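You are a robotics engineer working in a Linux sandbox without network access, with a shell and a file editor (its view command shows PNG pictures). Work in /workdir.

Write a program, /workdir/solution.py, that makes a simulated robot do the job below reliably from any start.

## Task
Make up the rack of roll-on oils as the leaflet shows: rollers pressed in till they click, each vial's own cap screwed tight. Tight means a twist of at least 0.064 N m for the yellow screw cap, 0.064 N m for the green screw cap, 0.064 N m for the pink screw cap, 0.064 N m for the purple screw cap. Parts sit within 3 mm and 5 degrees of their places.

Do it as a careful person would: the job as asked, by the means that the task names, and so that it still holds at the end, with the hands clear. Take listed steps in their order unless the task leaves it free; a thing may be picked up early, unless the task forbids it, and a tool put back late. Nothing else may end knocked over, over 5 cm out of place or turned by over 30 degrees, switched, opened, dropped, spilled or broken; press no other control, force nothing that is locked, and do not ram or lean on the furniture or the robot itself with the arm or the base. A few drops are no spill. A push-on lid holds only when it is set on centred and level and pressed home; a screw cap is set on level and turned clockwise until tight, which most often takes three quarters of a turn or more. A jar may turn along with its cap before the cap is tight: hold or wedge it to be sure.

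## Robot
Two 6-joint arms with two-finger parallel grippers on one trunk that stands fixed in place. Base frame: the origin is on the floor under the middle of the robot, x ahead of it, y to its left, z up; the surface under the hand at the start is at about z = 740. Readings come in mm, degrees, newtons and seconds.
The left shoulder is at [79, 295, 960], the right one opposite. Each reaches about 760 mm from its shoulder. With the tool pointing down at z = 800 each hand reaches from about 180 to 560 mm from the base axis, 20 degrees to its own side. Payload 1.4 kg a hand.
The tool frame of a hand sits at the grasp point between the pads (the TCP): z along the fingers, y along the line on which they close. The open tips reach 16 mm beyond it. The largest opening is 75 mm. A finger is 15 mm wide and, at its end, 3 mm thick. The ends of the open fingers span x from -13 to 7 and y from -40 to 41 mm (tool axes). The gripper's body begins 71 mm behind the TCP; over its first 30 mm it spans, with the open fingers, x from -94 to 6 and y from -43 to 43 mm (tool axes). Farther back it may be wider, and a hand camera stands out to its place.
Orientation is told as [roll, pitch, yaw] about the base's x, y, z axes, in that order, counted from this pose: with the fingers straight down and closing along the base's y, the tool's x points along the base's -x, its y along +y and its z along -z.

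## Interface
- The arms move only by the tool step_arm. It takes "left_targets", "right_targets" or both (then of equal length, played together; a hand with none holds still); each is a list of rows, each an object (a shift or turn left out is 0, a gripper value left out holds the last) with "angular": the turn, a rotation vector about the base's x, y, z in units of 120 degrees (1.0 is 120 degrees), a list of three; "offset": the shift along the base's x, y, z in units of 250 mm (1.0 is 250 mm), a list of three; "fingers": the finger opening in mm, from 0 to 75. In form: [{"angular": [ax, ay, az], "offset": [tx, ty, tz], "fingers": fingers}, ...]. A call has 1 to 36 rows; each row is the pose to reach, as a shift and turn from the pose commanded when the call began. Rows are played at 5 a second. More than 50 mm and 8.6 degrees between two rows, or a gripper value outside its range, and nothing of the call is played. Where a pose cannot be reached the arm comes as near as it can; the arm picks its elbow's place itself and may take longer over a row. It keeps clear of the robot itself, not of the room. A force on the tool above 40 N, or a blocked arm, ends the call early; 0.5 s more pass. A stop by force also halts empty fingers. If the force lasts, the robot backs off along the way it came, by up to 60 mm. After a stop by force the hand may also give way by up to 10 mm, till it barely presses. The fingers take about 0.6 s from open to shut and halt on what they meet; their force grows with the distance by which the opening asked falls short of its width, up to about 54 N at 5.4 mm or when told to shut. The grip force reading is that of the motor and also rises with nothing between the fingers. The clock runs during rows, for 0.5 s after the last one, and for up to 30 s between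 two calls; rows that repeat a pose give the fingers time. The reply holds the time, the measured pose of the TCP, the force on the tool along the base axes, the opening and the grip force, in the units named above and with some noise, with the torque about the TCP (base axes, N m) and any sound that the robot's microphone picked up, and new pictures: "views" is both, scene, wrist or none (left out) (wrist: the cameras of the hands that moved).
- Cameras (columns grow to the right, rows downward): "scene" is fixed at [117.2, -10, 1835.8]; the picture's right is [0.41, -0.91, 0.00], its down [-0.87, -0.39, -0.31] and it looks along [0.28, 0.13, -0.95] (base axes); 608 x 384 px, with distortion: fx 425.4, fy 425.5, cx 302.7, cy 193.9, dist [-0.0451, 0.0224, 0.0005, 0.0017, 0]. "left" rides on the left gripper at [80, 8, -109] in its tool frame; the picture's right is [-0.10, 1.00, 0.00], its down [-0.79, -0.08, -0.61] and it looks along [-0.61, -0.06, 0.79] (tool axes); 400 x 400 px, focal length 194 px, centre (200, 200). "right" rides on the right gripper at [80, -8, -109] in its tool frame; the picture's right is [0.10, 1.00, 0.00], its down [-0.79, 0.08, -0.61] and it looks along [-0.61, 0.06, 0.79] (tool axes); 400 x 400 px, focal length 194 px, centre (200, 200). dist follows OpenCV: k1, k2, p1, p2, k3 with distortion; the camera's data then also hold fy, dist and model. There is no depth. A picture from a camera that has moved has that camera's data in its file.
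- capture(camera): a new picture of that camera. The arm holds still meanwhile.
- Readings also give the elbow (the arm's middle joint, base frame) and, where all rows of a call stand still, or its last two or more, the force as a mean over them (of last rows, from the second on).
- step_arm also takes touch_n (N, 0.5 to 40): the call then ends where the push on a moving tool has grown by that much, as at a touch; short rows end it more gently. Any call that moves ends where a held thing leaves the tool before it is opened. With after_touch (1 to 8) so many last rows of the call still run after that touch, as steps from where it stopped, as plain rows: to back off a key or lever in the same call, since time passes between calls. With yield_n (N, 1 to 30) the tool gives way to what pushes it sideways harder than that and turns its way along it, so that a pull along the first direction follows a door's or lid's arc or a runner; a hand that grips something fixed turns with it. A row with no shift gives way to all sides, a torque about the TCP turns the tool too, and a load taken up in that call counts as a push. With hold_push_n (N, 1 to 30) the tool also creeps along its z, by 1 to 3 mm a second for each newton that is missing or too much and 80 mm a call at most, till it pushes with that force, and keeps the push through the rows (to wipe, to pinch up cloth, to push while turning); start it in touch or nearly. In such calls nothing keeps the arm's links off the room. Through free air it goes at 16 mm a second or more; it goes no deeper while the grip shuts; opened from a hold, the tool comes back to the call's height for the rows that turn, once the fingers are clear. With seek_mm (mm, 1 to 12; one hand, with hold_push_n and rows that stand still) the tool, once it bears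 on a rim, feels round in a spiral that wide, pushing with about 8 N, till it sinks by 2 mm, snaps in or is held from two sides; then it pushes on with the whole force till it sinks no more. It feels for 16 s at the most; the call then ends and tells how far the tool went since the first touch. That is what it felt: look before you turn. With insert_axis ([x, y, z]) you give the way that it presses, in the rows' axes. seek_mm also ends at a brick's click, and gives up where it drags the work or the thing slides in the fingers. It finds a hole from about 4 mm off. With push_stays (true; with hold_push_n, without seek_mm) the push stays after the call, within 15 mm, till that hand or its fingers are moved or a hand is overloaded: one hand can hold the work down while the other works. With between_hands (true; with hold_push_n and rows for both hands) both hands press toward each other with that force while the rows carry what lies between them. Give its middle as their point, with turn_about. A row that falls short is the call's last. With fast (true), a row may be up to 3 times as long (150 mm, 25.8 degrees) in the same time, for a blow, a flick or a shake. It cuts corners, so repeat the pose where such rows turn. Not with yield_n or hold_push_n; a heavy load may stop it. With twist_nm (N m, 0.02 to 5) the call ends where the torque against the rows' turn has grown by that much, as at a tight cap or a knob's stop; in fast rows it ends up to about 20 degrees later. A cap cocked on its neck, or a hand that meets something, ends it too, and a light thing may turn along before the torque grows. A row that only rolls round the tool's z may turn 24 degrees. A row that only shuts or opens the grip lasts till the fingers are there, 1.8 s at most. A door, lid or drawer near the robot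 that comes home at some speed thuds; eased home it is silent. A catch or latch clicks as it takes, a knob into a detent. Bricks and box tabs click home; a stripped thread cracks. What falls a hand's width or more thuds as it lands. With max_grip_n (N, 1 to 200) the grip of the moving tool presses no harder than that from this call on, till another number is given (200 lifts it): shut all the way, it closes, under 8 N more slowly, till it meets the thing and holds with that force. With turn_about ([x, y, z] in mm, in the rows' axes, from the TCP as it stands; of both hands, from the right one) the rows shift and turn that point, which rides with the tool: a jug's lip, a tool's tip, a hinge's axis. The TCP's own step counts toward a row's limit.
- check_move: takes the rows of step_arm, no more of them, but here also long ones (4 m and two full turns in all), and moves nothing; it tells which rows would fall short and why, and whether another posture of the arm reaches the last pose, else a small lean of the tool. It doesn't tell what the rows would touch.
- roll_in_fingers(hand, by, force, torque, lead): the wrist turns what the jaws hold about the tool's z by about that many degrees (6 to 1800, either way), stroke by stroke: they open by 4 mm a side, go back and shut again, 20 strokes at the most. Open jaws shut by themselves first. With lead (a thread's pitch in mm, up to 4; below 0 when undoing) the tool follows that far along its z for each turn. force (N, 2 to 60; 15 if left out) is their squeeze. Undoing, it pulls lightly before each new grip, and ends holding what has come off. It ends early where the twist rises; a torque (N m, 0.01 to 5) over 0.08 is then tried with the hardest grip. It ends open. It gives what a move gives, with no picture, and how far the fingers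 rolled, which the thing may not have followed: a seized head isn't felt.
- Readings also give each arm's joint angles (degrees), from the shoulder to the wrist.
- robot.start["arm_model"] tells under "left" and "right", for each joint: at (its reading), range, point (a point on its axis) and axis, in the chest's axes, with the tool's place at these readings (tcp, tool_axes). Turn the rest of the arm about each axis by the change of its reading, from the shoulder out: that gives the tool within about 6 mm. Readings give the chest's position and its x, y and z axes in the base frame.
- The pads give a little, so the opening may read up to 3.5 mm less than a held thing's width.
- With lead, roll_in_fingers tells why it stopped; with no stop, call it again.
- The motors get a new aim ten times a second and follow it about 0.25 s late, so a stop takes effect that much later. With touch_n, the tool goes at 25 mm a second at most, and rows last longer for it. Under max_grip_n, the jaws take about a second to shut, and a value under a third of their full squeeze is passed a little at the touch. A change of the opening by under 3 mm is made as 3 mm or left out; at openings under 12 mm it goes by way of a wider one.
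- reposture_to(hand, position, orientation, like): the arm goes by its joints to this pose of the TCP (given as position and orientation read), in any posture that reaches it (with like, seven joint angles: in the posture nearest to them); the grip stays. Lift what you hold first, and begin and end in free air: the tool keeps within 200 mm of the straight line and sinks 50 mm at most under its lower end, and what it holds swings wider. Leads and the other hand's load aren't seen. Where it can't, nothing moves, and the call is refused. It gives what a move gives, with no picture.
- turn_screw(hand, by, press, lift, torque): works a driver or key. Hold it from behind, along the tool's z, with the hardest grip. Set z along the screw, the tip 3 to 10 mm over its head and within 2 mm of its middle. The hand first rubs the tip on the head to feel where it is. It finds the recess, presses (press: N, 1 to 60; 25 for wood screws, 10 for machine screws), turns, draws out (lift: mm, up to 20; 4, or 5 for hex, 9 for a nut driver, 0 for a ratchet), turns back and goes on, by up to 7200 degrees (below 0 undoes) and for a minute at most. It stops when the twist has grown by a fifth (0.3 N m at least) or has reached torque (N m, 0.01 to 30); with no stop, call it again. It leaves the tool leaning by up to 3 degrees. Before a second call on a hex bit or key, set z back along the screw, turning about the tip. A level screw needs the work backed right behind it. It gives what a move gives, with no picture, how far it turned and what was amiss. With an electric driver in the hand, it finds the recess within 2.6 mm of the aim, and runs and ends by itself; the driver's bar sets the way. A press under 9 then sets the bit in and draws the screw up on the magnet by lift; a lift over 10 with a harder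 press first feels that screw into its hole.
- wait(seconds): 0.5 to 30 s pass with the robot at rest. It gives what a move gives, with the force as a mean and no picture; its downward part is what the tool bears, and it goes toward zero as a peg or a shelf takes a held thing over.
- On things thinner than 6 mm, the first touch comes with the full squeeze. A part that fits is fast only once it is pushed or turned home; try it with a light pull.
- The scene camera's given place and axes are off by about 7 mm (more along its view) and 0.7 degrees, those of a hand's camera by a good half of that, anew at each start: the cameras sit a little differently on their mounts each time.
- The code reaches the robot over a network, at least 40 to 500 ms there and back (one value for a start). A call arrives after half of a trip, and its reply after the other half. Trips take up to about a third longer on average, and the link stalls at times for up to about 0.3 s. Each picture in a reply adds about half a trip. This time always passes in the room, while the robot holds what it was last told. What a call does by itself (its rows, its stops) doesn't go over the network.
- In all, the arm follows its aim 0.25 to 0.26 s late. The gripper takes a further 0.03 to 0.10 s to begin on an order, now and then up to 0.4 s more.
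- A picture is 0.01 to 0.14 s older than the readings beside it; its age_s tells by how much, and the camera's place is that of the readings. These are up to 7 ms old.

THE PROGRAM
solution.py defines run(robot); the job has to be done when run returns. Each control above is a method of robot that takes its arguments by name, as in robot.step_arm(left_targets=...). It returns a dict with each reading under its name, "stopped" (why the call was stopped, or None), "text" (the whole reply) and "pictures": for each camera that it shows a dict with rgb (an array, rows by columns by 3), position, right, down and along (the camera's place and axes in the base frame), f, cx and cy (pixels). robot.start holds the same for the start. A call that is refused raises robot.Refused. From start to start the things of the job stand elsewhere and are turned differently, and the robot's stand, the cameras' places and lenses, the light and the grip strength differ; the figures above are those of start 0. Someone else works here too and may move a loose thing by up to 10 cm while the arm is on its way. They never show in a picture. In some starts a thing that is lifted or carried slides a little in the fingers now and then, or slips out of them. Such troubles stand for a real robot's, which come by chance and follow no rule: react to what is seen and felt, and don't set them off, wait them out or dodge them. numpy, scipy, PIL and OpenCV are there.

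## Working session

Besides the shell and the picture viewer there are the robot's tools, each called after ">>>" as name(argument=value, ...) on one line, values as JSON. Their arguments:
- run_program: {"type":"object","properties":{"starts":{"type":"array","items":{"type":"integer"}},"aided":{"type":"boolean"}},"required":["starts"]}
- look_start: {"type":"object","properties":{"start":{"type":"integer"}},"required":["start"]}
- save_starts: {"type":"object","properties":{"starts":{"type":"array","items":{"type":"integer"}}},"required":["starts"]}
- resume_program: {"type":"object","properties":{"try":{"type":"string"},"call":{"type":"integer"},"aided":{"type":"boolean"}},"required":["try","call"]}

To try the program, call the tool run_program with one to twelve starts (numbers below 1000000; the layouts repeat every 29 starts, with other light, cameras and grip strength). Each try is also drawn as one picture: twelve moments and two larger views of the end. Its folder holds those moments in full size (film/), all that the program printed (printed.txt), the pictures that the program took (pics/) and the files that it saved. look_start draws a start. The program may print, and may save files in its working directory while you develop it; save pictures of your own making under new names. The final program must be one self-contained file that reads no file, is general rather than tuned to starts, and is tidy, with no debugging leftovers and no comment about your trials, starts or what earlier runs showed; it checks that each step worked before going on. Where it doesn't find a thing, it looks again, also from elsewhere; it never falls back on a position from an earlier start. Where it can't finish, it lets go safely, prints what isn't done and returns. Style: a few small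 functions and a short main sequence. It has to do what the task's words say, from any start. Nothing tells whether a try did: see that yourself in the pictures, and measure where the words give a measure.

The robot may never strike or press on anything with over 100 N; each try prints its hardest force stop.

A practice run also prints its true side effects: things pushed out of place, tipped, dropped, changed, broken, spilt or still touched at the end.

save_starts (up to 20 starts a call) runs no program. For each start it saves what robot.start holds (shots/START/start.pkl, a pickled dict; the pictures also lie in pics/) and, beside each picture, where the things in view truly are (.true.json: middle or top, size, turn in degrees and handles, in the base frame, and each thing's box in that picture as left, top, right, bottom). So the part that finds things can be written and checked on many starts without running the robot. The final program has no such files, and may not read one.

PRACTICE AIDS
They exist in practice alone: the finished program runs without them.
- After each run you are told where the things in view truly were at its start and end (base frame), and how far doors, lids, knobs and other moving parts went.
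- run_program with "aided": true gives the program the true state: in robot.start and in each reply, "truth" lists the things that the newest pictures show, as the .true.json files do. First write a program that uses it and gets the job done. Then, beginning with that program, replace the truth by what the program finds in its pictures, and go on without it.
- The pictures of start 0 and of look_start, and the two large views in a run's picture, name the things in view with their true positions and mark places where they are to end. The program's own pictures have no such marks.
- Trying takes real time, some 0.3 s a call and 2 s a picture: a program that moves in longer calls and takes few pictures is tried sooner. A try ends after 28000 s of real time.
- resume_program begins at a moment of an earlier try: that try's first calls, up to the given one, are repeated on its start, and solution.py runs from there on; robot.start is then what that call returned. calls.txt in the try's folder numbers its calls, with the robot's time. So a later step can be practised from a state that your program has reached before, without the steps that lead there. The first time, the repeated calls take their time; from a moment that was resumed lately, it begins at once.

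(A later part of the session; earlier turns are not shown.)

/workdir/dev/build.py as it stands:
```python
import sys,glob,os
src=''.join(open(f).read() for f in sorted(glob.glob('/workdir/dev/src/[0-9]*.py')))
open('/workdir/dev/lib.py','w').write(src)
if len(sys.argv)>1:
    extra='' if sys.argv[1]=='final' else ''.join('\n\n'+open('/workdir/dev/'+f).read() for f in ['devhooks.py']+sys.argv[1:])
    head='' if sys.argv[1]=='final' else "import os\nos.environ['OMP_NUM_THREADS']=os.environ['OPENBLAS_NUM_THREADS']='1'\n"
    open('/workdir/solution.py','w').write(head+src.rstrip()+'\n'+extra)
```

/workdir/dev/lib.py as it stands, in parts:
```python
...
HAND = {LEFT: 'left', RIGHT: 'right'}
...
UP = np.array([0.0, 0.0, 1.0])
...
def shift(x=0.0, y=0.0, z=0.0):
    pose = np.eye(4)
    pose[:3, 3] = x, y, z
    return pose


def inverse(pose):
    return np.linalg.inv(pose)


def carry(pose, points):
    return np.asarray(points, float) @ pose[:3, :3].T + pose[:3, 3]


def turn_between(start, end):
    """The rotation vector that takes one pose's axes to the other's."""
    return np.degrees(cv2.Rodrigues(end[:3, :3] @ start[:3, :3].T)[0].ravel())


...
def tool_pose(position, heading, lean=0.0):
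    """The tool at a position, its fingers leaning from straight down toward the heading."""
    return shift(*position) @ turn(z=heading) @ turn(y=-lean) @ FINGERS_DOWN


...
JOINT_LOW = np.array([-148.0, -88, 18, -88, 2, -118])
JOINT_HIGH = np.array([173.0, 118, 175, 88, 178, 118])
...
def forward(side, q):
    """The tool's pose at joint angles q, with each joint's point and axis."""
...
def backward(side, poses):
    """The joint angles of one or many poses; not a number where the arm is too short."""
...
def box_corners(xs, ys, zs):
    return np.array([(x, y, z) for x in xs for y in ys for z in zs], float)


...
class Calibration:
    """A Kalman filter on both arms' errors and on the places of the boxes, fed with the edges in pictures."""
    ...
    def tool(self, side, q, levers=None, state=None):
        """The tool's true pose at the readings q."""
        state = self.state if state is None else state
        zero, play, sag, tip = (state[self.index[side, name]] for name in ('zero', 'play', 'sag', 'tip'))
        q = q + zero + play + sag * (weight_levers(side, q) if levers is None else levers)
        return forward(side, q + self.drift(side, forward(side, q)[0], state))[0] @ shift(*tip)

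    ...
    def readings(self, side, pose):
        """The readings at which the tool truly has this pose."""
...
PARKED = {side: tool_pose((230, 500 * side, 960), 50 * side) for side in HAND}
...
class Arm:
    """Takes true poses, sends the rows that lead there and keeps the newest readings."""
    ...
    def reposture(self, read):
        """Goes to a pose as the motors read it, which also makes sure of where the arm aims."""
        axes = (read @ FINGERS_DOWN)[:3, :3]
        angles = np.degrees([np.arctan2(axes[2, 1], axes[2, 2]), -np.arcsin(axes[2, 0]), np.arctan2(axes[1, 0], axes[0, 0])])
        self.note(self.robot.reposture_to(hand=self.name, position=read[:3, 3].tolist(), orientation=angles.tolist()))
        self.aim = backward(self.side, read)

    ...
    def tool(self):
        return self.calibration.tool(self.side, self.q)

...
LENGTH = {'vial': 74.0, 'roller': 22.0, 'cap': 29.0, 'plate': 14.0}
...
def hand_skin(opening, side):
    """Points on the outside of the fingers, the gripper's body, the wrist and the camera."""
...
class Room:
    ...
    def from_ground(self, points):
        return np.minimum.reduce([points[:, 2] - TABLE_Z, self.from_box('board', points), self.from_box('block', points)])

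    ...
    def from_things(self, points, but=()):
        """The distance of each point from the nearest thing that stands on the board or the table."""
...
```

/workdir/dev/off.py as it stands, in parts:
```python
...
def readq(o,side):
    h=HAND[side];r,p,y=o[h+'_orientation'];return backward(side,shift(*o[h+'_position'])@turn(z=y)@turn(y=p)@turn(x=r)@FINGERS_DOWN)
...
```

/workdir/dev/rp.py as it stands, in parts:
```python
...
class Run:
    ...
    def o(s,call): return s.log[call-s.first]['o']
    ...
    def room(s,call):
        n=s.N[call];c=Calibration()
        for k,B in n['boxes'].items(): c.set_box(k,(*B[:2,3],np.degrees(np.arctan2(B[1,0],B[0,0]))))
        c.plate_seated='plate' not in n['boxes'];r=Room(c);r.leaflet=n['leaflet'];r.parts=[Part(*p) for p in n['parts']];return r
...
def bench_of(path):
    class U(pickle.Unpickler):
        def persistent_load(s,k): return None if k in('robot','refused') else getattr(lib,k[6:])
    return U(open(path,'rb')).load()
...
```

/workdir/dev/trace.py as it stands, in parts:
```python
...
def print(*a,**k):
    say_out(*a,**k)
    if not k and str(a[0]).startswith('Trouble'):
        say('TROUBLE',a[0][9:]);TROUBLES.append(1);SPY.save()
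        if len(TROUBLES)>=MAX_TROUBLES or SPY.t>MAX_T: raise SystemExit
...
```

```bash
cd /workdir/dev; cat > t59.py <<'E'
from rp import *
for r,c,pc in (('024_start5',119,117),('024_start5',162,160),('024_start5',199,197),('024_start1',693,691)):
    R=Run(r);b=bench_of(sorted((int(os.path.basename(f).split('_')[1]),f) for f in glob.glob(R.dir+'/cp_*.pkl') if int(os.path.basename(f).split('_')[1])<c)[-1][1]);room=R.room(pc);side=R.N[pc]['side']
    q=readq(R.o(c),side);T=b.calibration.tool(side,q);J=forward(side,q)[1];sk=hand_skin(43,side);d=room.from_things(carry(T,sk),[p for p in room.parts if p.pose is not None and np.linalg.norm(p.middle-T[:3,3])<70 and p.seat is None]);k=d.argmin();g=room.from_ground(carry(T,sk))
    print(r,c,side,'q',q.round(),'tool',T[:3,3].round(),'z',T[:3,2].round(2),'nearest',d[k].round(),sk[k].round(),carry(T,sk[k]).round(),'ground',g.min().round(),sk[g.argmin()].round(),'F',R.o(c)[HAND[side]+'_ft_force'])
    print('   joints',J[2:,0].round().tolist(),'rack in tool',[carry(inverse(T),carry(p.pose,UP*LENGTH[p.kind])).round().tolist() for p in room.parts if p.seat is not None and np.linalg.norm(p.middle-T[:3,3])<190][:5])
E
python3 t59.py; for s in 0 1 2 3 4 5 7 22 24 27; do grep "pick opening\|  load " ../runs/024_start$s/trace.txt | python3 -c "
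import sys,re,numpy as np
for l in sys.stdin:
    m=re.search(r'tool \[(.*?)\] T(\d+)/(\d+)',l)
    if m and (np.abs(np.array(m[1].split(),float)).max()>4.5 or abs(int(m[2])-int(m[3]))>8): print($s,' '.join(l.split()[:1]+l.split()[2:]).replace('true-est in tool',''))
"; done
```

```text
024_start5 119 -1 q [ 60.  23. 130.  -1. 135.  52.] tool [325. -32. 807.] z [ 0.76 -0.05 -0.64] nearest 25.0 [ 105.  -28. -119.] [165. -49. 803.] ground 51.0 [  7. -24.  17.] F [1.5, -0.6, -0.6]
   joints [[120.0, -195.0, 1204.0], [203.0, -49.0, 1016.0], [221.0, -18.0, 951.0], [221.0, -18.0, 951.0]] rack in tool [[-89.0, 103.0, 73.0], [-92.0, 47.0, 76.0], [-95.0, -9.0, 79.0]]
024_start5 162 -1 q [ 60.  24. 130.  -4. 134.  51.] tool [324. -34. 798.] z [ 0.76 -0.04 -0.65] nearest 23.0 [ 108.    6. -119.] [163. -19. 793.] ground 42.0 [ 7. 24. 17.] F [-0.1, -0.5, 0.8]
   joints [[123.0, -190.0, 1201.0], [203.0, -50.0, 1007.0], [221.0, -18.0, 942.0], [221.0, -18.0, 942.0]] rack in tool [[-98.0, 102.0, 67.0], [-100.0, 46.0, 70.0], [-102.0, -10.0, 73.0]]
024_start5 199 -1 q [ 58.  31. 128.  -6. 130.  53.] tool [324. -34. 759.] z [ 0.7  -0.05 -0.71] nearest 24.0 [ 105.  -28. -119.] [164. -50. 770.] ground 2.0 [ 7. 24. 17.] F [-0.5, 0.8, -0.1]
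   joints [[142.0, -166.0, 1186.0], [216.0, -45.0, 977.0], [233.0, -18.0, 911.0], [233.0, -18.0, 911.0]] rack in tool [[-130.0, 104.0, 29.0], [-133.0, 49.0, 33.0], [-136.0, -7.0, 36.0], [-139.0, 104.0, 19.0]]
024_start1 693 -1 q [14. 55. 94. 57. 55. 49.] tool [ 328. -107.  770.] z [-0.46  0.45 -0.76] nearest 36.0 [-32.  42. -54.] [ 400. -117.  791.] ground 12.0 [ -8. -24.  17.] F [1.7, -0.2, 6.2]
   joints [[289.0, -242.0, 1111.0], [462.0, -198.0, 934.0], [432.0, -206.0, 867.0], [432.0, -206.0, 867.0]] rack in tool [[2.0, 122.0, -75.0], [32.0, 162.0, -50.0], [41.0, 162.0, -60.0], [11.0, 122.0, -85.0]]
0 64 pick opening 27.9  [ 1.8 1.1 13.8] T1/1 sight [ 9.2 -4.5]
0 68 load 27.5  [ 1.7 1.1 14.3] T1/0 sight [ 9. -3.]
2 431 pick opening 25.5  [ 0.2 -0.2 1.1] T0/180 sight [ 2.6 13.5]
4 453 pick opening 15.4  [-0.4 1.4 -2.4] T179/135 sight [-1. 12.]
24 189 pick opening 27.5  [3.7 0.2 6. ] T57/41 sight [0.6 1.5]
27 194 pick opening 21.6  [0.1 1.5 1.7] T90/135 sight [-13.4 -18.8]
```

```bash
cd /workdir/dev; cat > t60.py <<'E'
from rp import *
r,c,pc='024_start1',693,691
R=Run(r);b=bench_of(sorted((int(os.path.basename(f).split('_')[1]),f) for f in glob.glob(R.dir+'/cp_*.pkl') if int(os.path.basename(f).split('_')[1])<c)[-1][1]);room=R.room(pc);side=-1
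q=readq(R.o(c),side);T=b.calibration.tool(side,q);print(T.round(2));sk=hand_skin(39,side);g=room.from_ground(carry(T,sk));far=sk[:,2]<-40;k=np.argsort(g+99*~far)[:3];print(g[k],sk[k],carry(T,sk[k]))
print(R.o(c)['right_ft_force'],R.o(c)['right_wrist_torque'],R.o(c-1)['right_ft_force'],R.o(c-1)['right_wrist_torque'],(q-b.calibration.readings(side,shift(-1.6,-.2,-9.8)@T)).round(2))
E
python3 t60.py; sed -n '119,120p' ../runs/024_start5/calls.txt | cut -c1-300; ls ../runs/024_start1/film
```

```text
[[  -0.55    0.7    -0.46  328.07]
 [   0.53    0.72    0.45 -107.05]
 [   0.64    0.     -0.76  770.3 ]
 [   0.      0.      0.      1.  ]]
[12.23 12.29 12.33] [[-94.  -19.5 -67.5]
 [-94.   19.5 -67.5]
 [-94.   43.5 -67.5]] [[ 397.25 -201.42  761.23]
 [ 424.43 -173.44  761.29]
 [ 441.15 -156.22  761.33]]
[1.7, -0.2, 6.2] [-0.56, -0.44, 0.08] [-1.0, -0.3, 0.6] [0.01, 0.03, -0.01] [-0.04 -1.28 -0.32  1.63  0.02 -0.04]
119 225.9 s step_arm
120 227.4 s step_arm
00_0s.png
01_39s.png
02_120s.png
03_170s.png
04_274s.png
05_384s.png
06_599s.png
07_826s.png
08_1021s.png
09_1193s.png
10_1470s.png
11_1631s.png
```

```bash
cd /workdir/dev; python3 -c "
import cv2;im=cv2.imread('../runs/024_start1/film.png');print(im.shape);h,w=im.shape[:2];cv2.imwrite('../view/a.png',im[int(h*.55):])"
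```

```text
(1000, 1280, 3)
```

View /workdir/view/a.png

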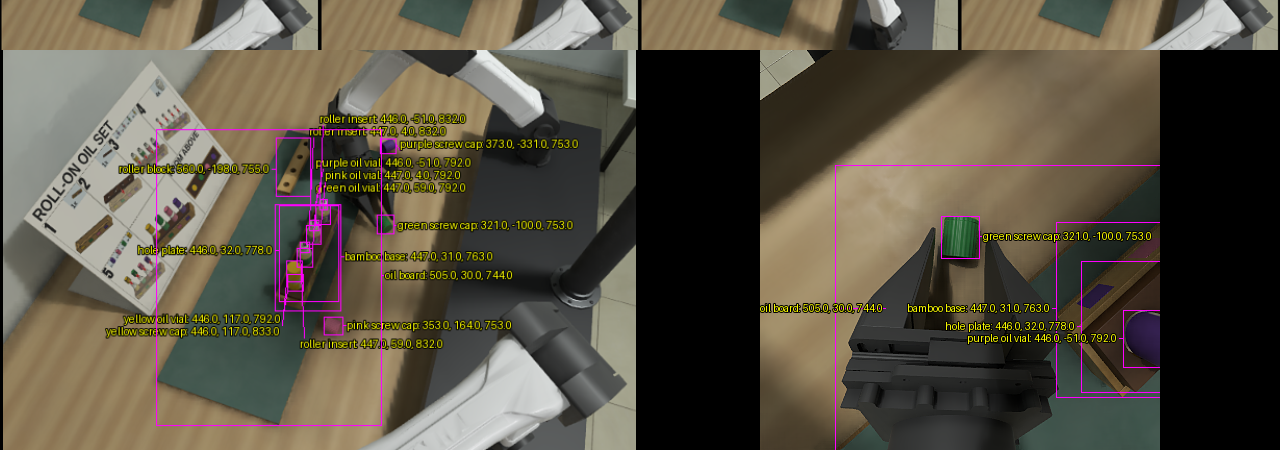

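```bash
cd /workdir/dev; cat > t61.py <<'E'
from rp import *
for d in sorted(glob.glob('/workdir/runs/024_*')):
    R=Run(os.path.basename(d));b=bench_of(sorted((int(os.path.basename(f).split('_')[1]),f) for f in glob.glob(d+'/cp_*.pkl'))[-1][1]);out=[]
    for c,e in enumerate(R.log):
        if e['name']!='step_arm': continue
        for side in HAND:
            q=readq(e['o'],side)
            if np.isnan(q).any() or e['o'][HAND[side]+'_position'][2]>830: continue
            T=b.calibration.tool(side,q);g=[b.room.from_ground(carry(T,box_corners((x,),(-40,0,40),(z,)))).min() for x,z in ((-94,-52),(-66,-40))]
            if min(g)<6: out.append(f"{c}:{g[0]:.0f},{g[1]:.0f} F{e['o'][HAND[side]+'_ft_force'][2]}")
    print(d[-7:],' '.join(out[:14]))
E
python3 t61.py
cat > exp11.py <<'E'
def run(robot):
    import pickle
    cal=Calibration();arms={s:Arm(robot,s,cal) for s in HAND};rng=np.random.default_rng(1);out=[]
    for side,arm in arms.items():
        arm.reposture(tool_pose((330,120*side,900),-30*side));start=forward(side,arm.aim)[0];n=0
        while n<330:
            pose=tool_pose((rng.uniform(220,430),rng.uniform(-230,260)*side,rng.uniform(765,900)),rng.uniform(-150,150),rng.uniform(-45,58));q=backward(side,pose)
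            if not(np.minimum(q-JOINT_LOW,JOINT_HIGH-q).min()>4) or q[2]<35: continue
            row={'offset':list((pose[:3,3]-start[:3,3])/250),'angular':list(turn_between(start,pose)/120)};n+=1
            try: r=robot.check_move(**{arm.name+'_targets':[row]});out.append((side,pose,r['text']))
            except robot.Refused as e: out.append((side,pose,'REFUSED '+str(e)))
        arm.reposture(PARKED[side])
    pickle.dump(out,open('checks.pkl','wb'))
E
python3 build.py exp11.py
```

```text
_start0 418:-0,8 F2.9 419:-0,9 F3.0
_start1 408:1,10 F0.1 409:2,10 F-0.4 424:1,10 F0.7 425:1,10 F0.3 440:1,10 F-0.2 441:1,10 F0.1 456:2,10 F-0.6 457:1,10 F0.6 472:2,10 F0.3 473:2,10 F0.9 488:2,10 F0.0 489:2,10 F0.9 693:0,9 F6.2
_start2 408:1,13 F3.6 409:1,13 F5.5 428:2,11 F0.6 429:2,11 F1.0 450:1,13 F5.1 451:1,13 F4.7
start22 
start24 299:1,10 F0.6 300:2,11 F0.3
start27 214:3,12 F-0.3 215:3,12 F0.2 263:4,18 F0.1 264:4,18 F-0.1
_start3 136:-0,18 F2.7 137:-0,18 F2.7 406:1,10 F-0.2 407:2,11 F-0.1 462:0,12 F3.4 463:0,12 F2.6
_start4 191:0,5 F3.0 192:0,5 F4.3 283:0,12 F4.1 284:1,13 F-0.9
_start5 
_start7 
```

>>> run_program(starts=[5])

```text
start 5: the program ran to its end; ended at 58 s after 666 calls; force stops 0; side effects: none; picture: runs/025_start5/film.png
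truly, at the start (base frame, mm): bamboo base middle [445.0, -20.0, 763.0], turned -90.0 degrees; hole plate middle [545.0, -10.0, 756.0], turned -90.0 degrees; yellow oil vial middle [479.0, 193.0, 786.0], turned -89.0 degrees; green oil vial middle [400.0, 194.0, 786.0], turned -77.0 degrees; pink oil vial middle [554.0, 255.0, 786.0], turned 4.0 degrees; purple oil vial middle [340.0, -32.0, 754.0], turned -90.0 degrees; roller insert middle [644.0, -145.0, 751.0], turned 65.0 degrees; yellow screw cap middle [465.0, -288.0, 763.0], turned 43.0 degrees; roller insert middle [610.0, -114.0, 760.0], turned 89.0 degrees; green screw cap middle [386.0, -196.0, 763.0], turned 113.0 degrees; roller insert middle [591.0, -313.0, 760.0], turned 56.0 degrees; pink screw cap middle [442.0, -195.0, 763.0], turned 38.0 degrees; roller insert middle [516.0, -199.0, 760.0], turned 78.0 degrees; purple screw cap middle [444.0, -342.0, 763.0], turned 60.0 degrees; oil board middle [505.0, -20.0, 744.0], turned -90.0 degrees
truly, at the end (base frame, mm): bamboo base middle [445.0, -20.0, 763.0], turned -90.0 degrees; hole plate middle [545.0, -10.0, 756.0], turned -90.0 degrees; green oil vial middle [400.0, 194.0, 786.0], turned -77.0 degrees; purple oil vial middle [340.0, -32.0, 754.0], turned -90.0 degrees; yellow screw cap middle [465.0, -288.0, 763.0], turned 43.0 degrees; green screw cap middle [386.0, -196.0, 763.0], turned 113.0 degrees; roller insert middle [591.0, -313.0, 760.0], turned 56.0 degrees; pink screw cap middle [442.0, -195.0, 763.0], turned 38.0 degrees; purple screw cap middle [444.0, -342.0, 763.0], turned 60.0 degrees
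```

```bash
cd /workdir; ls dev dev/src; wc -l dev/src/*
```

```text
dev:
__pycache__
build.py
core.py
cv.py
cv2_.py
cv3.py
devhooks.py
ed1.py
ed2.py
edge.py
edge2.py
ends.pkl
errm.py
errm2.py
exp1.py
exp10.py
exp11.py
exp2.py
exp3.py
exp4.py
exp5.py
exp6.py
exp7.py
exp7b.py
exp8.py
exp9.py
exp9b.py
exp9c.py
fitpose.py
found.pkl
found0.pkl
found1.pkl
kin0.py
lg.py
lib.py
mech.py
mk_views.py
mont.py
off.py
ov.py
ovl.py
poses.pkl
rp.py
sets.pkl
src
src_024
stretch.pkl
sub.py
summ.py
survey.pkl
survey_old.pkl
sv.py
t1.py
t10.py
t11.py
t12.py
t13.py
t14.py
t15.py
t16.py
t17.py
t18.py
t19.py
t2.py
t20.py
t21.py
t22.py
t23.py
t24.py
t25.py
t26.py
t27.py
t28.py
t29.py
t3.py
t30.py
t31.py
t32.py
t33.py
t34.py
t35.py
t36.py
t37.py
t38.py
t39.py
t4.py
t40.py
t41.py
t42.py
t43.py
t44.py
t45.py
t46.py
t47.py
t48.py
t49.py
t5.py
t50.py
t51.py
t52.py
t53.py
t54.py
t55.py
t56.py
t57.py
t58.py
t59.py
t6.py
t60.py
t61.py
t7.py
t8.py
t9.py
tr.py
trace.py
views.pkl

dev/src:
10_basics.py
20_arm_model.py
30_picture.py
40_calibration.py
50_arm.py
60_room.py
65_parts.py
68_plan.py
70_job.py
80_steps.py
   88 dev/src/10_basics.py
   79 dev/src/20_arm_model.py
  133 dev/src/30_picture.py
  330 dev/src/40_calibration.py
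  132 dev/src/50_arm.py
  125 dev/src/60_room.py
  276 dev/src/65_parts.py
  187 dev/src/68_plan.py
  319 dev/src/70_job.py
  159 dev/src/80_steps.py
 1828 total
```

```bash
cd /workdir/dev; cat src/10_*.py src/20_*.py src/50_*.py
```

```text
"""Makes up the rack of roll-on oils. Units: mm, degrees, newtons. Poses are 4 x 4 matrices in the base frame."""
from contextlib import suppress
from copy import copy
from dataclasses import dataclass, replace
from functools import cache
from itertools import permutations

import cv2
import numpy as np

LEFT, RIGHT = 1, -1
HAND = {LEFT: 'left', RIGHT: 'right'}
COLOURS = ('yellow', 'green', 'pink', 'purple')
TABLE_Z, BOARD_Z = 740.0, 749.0
UP = np.array([0.0, 0.0, 1.0])

# Half length, half width, foot and top of the boxes. Their frames lie at z = 0, with x along the box.
BOXES = {'board': (340, 120, TABLE_Z, BOARD_Z), 'base': (119, 28, BOARD_Z, 777),
         'plate': (113, 23, BOARD_Z, 763), 'block': (88, 16, BOARD_Z, 762)}
SLOT_X = dict(zip(COLOURS, (-84.0, -28.0, 28.0, 84.0)))
FLOOR_Z, LEDGE_Z, RACK_TOP, BLOCK_FLOOR_Z, DOT_RADIUS = 755.0, 771.0, 785.0, 754.0, 11.0


class Trouble(Exception):
    """A step did not work out."""


# ---------------------------------------------------------------- geometry

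def unit(v):
    v = np.asarray(v, float)
    return v / (np.linalg.norm(v, axis=-1, keepdims=True) + 1e-12)


def turn(x=0.0, y=0.0, z=0.0):
    """The pose that turns by a rotation vector."""
    pose = np.eye(4)
    pose[:3, :3] = cv2.Rodrigues(np.radians([x, y, z], dtype=float))[0]
    return pose


def shift(x=0.0, y=0.0, z=0.0):
    pose = np.eye(4)
    pose[:3, 3] = x, y, z
    return pose


def inverse(pose):
    return np.linalg.inv(pose)


def carry(pose, points):
    return np.asarray(points, float) @ pose[:3, :3].T + pose[:3, 3]


def turn_between(start, end):
    """The rotation vector that takes one pose's axes to the other's."""
    return np.degrees(cv2.Rodrigues(end[:3, :3] @ start[:3, :3].T)[0].ravel())


def blend(start, end, share):
    pose = turn(*share * turn_between(start, end)) @ start
    pose[:3, 3] = start[:3, 3] + share * (end[:3, 3] - start[:3, 3])
    return pose


def about(point, pose):
    """A turn about a point instead of the origin."""
    return shift(*point) @ pose @ shift(*-np.asarray(point, float))


def ring(count):
    angle = np.linspace(0, 2 * np.pi, count, endpoint=False)
    return np.c_[np.cos(angle), np.sin(angle), np.zeros(count)]


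def ramp(value, zero, one):
    return np.clip((value - zero) / (one - zero), 0, 1)


FINGERS_DOWN = turn(y=180)


def tool_pose(position, heading, lean=0.0):
    """The tool at a position, its fingers leaning from straight down toward the heading."""
    return shift(*position) @ turn(z=heading) @ turn(y=-lean) @ FINGERS_DOWN


# ---------------------------------------------------------------- arm and gripper

JOINT_LOW = np.array([-148.0, -88, 18, -88, 2, -118])
JOINT_HIGH = np.array([173.0, 118, 175, 88, 178, 118])
LINKS = ((20, 0, 0), (0, 0, 264), (245, 0, 60), (0, 0, -74), (0, 0, 0), (-44, 0, -166.3))
WRIST_TO_TCP = np.array([44.0, 0, 166.3])

# A finger's thickness and the x of its back edge, by the distance from its tip. Its front face is flat.
TIP_Z, FINGER_FRONT = 14.5, 7.0
FINGER_DEPTH = (0, 4, 10, 16, 22, 30, 40, 55, 68, 82)
FINGER_THICK = (2, 2.7, 3.75, 4.8, 5.8, 7.6, 11, 17, 21, 24)
FINGER_BACK = (-8, -11.6, -17, -21, -24.7, -29.6, -36, -50, -70, -94)

FOCAL, CENTRE, PIXELS = 194.1, 199.5, 400


def shoulder(side):
    return np.array([60.0, 300.0 * side, 960.0])


def forward(side, q):
    """The tool's pose at joint angles q, with each joint's point and axis."""
    axes = ((0, 0, -side), (0, 1, 0), (0, 1, 0), (0, 1, 0), (side, 0, 0), (0, 0, side))
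    pose, joints = shift(*shoulder(side)), []
    for axis, angle, link in zip(np.array(axes, float), q - np.array([0, 0, 90, 90, 90, 0]), LINKS):
        joints.append((pose[:3, 3], pose[:3, :3] @ axis))
        pose = pose @ turn(*axis * angle) @ shift(*link)
    return pose @ FINGERS_DOWN, np.array(joints)


def backward(side, poses):
    """The joint angles of one or many poses; not a number where the arm is too short."""
    axes = poses[..., :3, :3]
    wrist = poses[..., :3, 3] - axes @ WRIST_TO_TCP - shoulder(side)
    swing = np.arctan2(wrist[..., 1], wrist[..., 0])
    cos, sin = np.cos(swing)[..., None], np.sin(swing)[..., None]
    flipped = axes * [-1, 1, -1]
    outward = cos * flipped[..., 0, :] + sin * flipped[..., 1, :]
    across = cos * flipped[..., 1, :] - sin * flipped[..., 0, :]
    pitch = np.arctan2(outward[..., 2], flipped[..., 2, 2])
    x = np.hypot(wrist[..., 0], wrist[..., 1]) - 20 + 74 * np.sin(pitch)
    z = wrist[..., 2] + 74 * np.cos(pitch)
    upper, fore = 264.0, np.hypot(245, 60)
    with np.errstate(invalid='ignore'):
        bend = np.arccos((x * x + z * z - upper ** 2 - fore ** 2) / (2 * upper * fore))
    lift = np.arctan2(x, z) - np.arctan2(fore * np.sin(bend), upper + fore * np.cos(bend))
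    elbow = bend + np.arctan2(60, 245)
    return np.degrees(np.stack([-side * swing, lift, elbow, pitch - lift - elbow + np.pi,
                                np.pi / 2 - side * np.arcsin(np.clip(across[..., 2], -1, 1)),
                                side * np.arctan2(across[..., 0], across[..., 1])], -1))


def weight_levers(side, q):
    """The lever of the hand's weight about each joint, in units of 100 mm."""
    tool, joints = forward(side, q)
    return (np.cross(carry(tool, (-44, 0, -106)) - joints[:, 0], -UP) * joints[:, 1]).sum(1) / 100


def camera_mount(side):
    """The hand camera in the tool's frame, by design: x to the picture's right, y down it, z along the view."""
    along = unit([-0.609, -0.0597 * side, 0.791])
    right = unit(np.cross([-0.787, -0.077 * side, -0.612], along))
    mount = shift(80, 8 * side, -109.5)
    mount[:3, :3] = np.c_[right, np.cross(along, right), along]
    return mount


def finger_corners(opening, depths=FINGER_DEPTH):
    """The corners of both fingers' cross sections: finger, section, corner, xyz."""
    thick, back = np.interp(depths, FINGER_DEPTH, FINGER_THICK), np.interp(depths, FINGER_DEPTH, FINGER_BACK)
    one = np.array([[(x, opening / 2 + y, TIP_Z - d) for x, y in ((FINGER_FRONT, 0), (FINGER_FRONT, t), (b, t), (b, 0))]
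                    for d, t, b in zip(depths, thick, back)])
    return np.array([one, one * [1, -1, 1]])


def box_corners(xs, ys, zs):
    return np.array([(x, y, z) for x in xs for y in ys for z in zs], float)


# ---------------------------------------------------------------- moving an arm

STIFFNESS = np.radians([80.0, 80, 80, 10, 10, 10])
SHAKE = np.array([0.45, 1.1, -1.1, 0.6, 0.55, 0.6])
HOVER = 45.0
PARKED = {side: tool_pose((230, 500 * side, 960), 50 * side) for side in HAND}


def joint_path(side, corners, step=35):
    """Even steps of the joints from the first corner through the others, each short enough for a row."""
    path = []
    for start, end in zip(corners, corners[1:]):
        poses = [forward(side, q)[0] for q in np.linspace(start, end, 5)]
        longest = max(max(np.linalg.norm(b[:3, 3] - a[:3, 3]) / step, np.linalg.norm(turn_between(a, b)) / 7.5)
                      for a, b in zip(poses, poses[1:]))
        path += list(np.linspace(start, end, int(4 * longest) + 2)[1:])
    return path


def between(poses, step, degrees=5.0):
    """Even steps on straight lines from the first pose through the others."""
    steps = []
    for start, end in zip(poses, poses[1:]):
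        count = int(max(np.linalg.norm(end[:3, 3] - start[:3, 3]) / step, np.linalg.norm(turn_between(start, end)) / degrees)) + 1
        steps += [blend(start, end, k / count) for k in range(1, count + 1)]
    return steps


def shaken(path, strength=0.6, fading=8):
    """A path with a slight shaking that keeps the joints from sticking, and that dies away at the path's end."""
    rows = [*path, *[path[-1]] * fading]
    shares = [strength] * len(path) + list(np.linspace(0, 0.8, fading)[::-1])
    return [q + SHAKE * share * (-1) ** k for k, (q, share) in enumerate(zip(rows, shares))]


def yielding(side, pose, point):
    """How far the joints give for each newton that lifts a point of the tool, and the most that is not felt as a block."""
    q = backward(side, pose)
    joints = forward(side, q)[1]
    give = np.cross(joints[:, 1], carry(pose, point) - joints[:, 0])[:, 2] / 1000 / STIFFNESS
    return give, min(11.5 / np.abs(give).max(), 132 / np.linalg.norm((forward(side, q + give)[0] - pose)[:3, 3]))


def bearing_down(calibration, side, pose, force, point):
    """The aim at which the soft joints keep the tool at a pose while a point of it pushes down with a force."""
    give, most = yielding(side, pose, point)
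    return calibration.readings(side, pose) - give * min(force, most)


class Arm:
    """Takes true poses, sends the rows that lead there and keeps the newest readings."""

    def __init__(self, robot, side, calibration):
        self.robot, self.side, self.name, self.calibration = robot, side, HAND[side], calibration
        self.cast, self.heard = None, ''
        self.reposture(PARKED[side])

    def reposture(self, read):
        """Goes to a pose as the motors read it, which also makes sure of where the arm aims."""
        axes = (read @ FINGERS_DOWN)[:3, :3]
        angles = np.degrees([np.arctan2(axes[2, 1], axes[2, 2]), -np.arcsin(axes[2, 0]), np.arctan2(axes[1, 0], axes[0, 0])])
        self.note(self.robot.reposture_to(hand=self.name, position=read[:3, 3].tolist(), orientation=angles.tolist()))
        self.aim = backward(self.side, read)

    def note(self, reply):
        roll, pitch, yaw = reply[f'{self.name}_orientation']
        read = shift(*reply[f'{self.name}_position']) @ turn(z=yaw) @ turn(y=pitch) @ turn(x=roll) @ FINGERS_DOWN
        self.q = backward(self.side, read)
        if np.isnan(self.q).any():
            self.q = np.delete(reply[f'{self.name}_joint angles'], 2)
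        self.opening = reply[f'{self.name}_grip_width']
        self.heard += str(reply.get('heard') or '')
        self.reply = reply

    @property
    def tool(self):
        return self.calibration.tool(self.side, self.q)

    def play(self, path, fingers=None, **options):
        """Plays joint angles as rows."""
        for first in range(0, len(path), 36):
            start, part = forward(self.side, self.aim)[0], path[first:first + 36]
            rows = [{'offset': list((pose[:3, 3] - start[:3, 3]) / 250), 'angular': list(turn_between(start, pose) / 120),
                     **({} if fingers is None else {'fingers': float(fingers)})}
                    for pose in (forward(self.side, q)[0] for q in part)]
            self.note(self.robot.step_arm(**{f'{self.name}_targets': rows}, **options))
            self.aim = part[-1]
            if self.reply['stopped'] or 'the measured one' in self.reply['text']:
                self.aim = self.q
                raise Trouble(f"the {self.name} arm was stopped: {self.reply['stopped'] or 'out of reach'}")

    def paced(self, path):
        """A path with more rows where the joints' errors change, since these follow only slowly."""
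        corners = [self.aim, *path]
        drifts = self.calibration.drift(self.side, np.array([forward(self.side, q)[0] for q in corners]))
        counts = np.minimum(np.abs(np.diff(drifts, axis=0)).max(1) / 0.8, 20).astype(int) + 1
        return [q for start, end, count in zip(corners, path, counts) for q in np.linspace(start, end, count + 1)[1:]]

    def through(self, poses, step, degrees=5.0):
        """The joints' path on straight lines from where the arm aims through poses."""
        start = self.calibration.tool(self.side, self.aim)
        return self.paced([self.calibration.readings(self.side, pose) for pose in between([start, *poses], step, degrees)])

    def slide(self, pose, step=12, fingers=None):
        path = self.through([pose], step)
        self.play(path + path[-1:], fingers)

    def ease(self, pose, step=6, fingers=None):
        """Goes straight to a pose and comes to rest right there. Tells how far above it the tool has stayed."""
        self.play(shaken(self.through([pose], step)), fingers)
        return self.tool[2, 3] - pose[2, 3]

    def rise(self, step=6):
        """Goes straight up to hovering height, or as near to that as the arm reaches."""
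        poses = np.array([shift(z=share * HOVER) @ self.tool for share in (1, 0.7, 0.4)])
        self.play(shaken(self.through([poses[np.argmax(self.calibration.leeway(self.side, poses) > -3)]], step), fading=1))

    def press(self, pose, force, point, rows=4):
        aim = bearing_down(self.calibration, self.side, pose, force, point)
        self.play(shaken(list(np.linspace(self.aim, aim, rows + 1)[1:]), 0.5, 4))

    def grip(self, opening, force=200, rows=3):
        self.play([self.aim] * rows, min(opening, 75), max_grip_n=force)

    def picture(self):
        reply = self.robot.capture(camera=self.name)
        picture = Picture(self.side, reply['pictures'][self.name]['rgb'], self.q, self.opening, self.cast)
        self.cast = picture.cast
        self.calibration.place(picture)
        return picture
```

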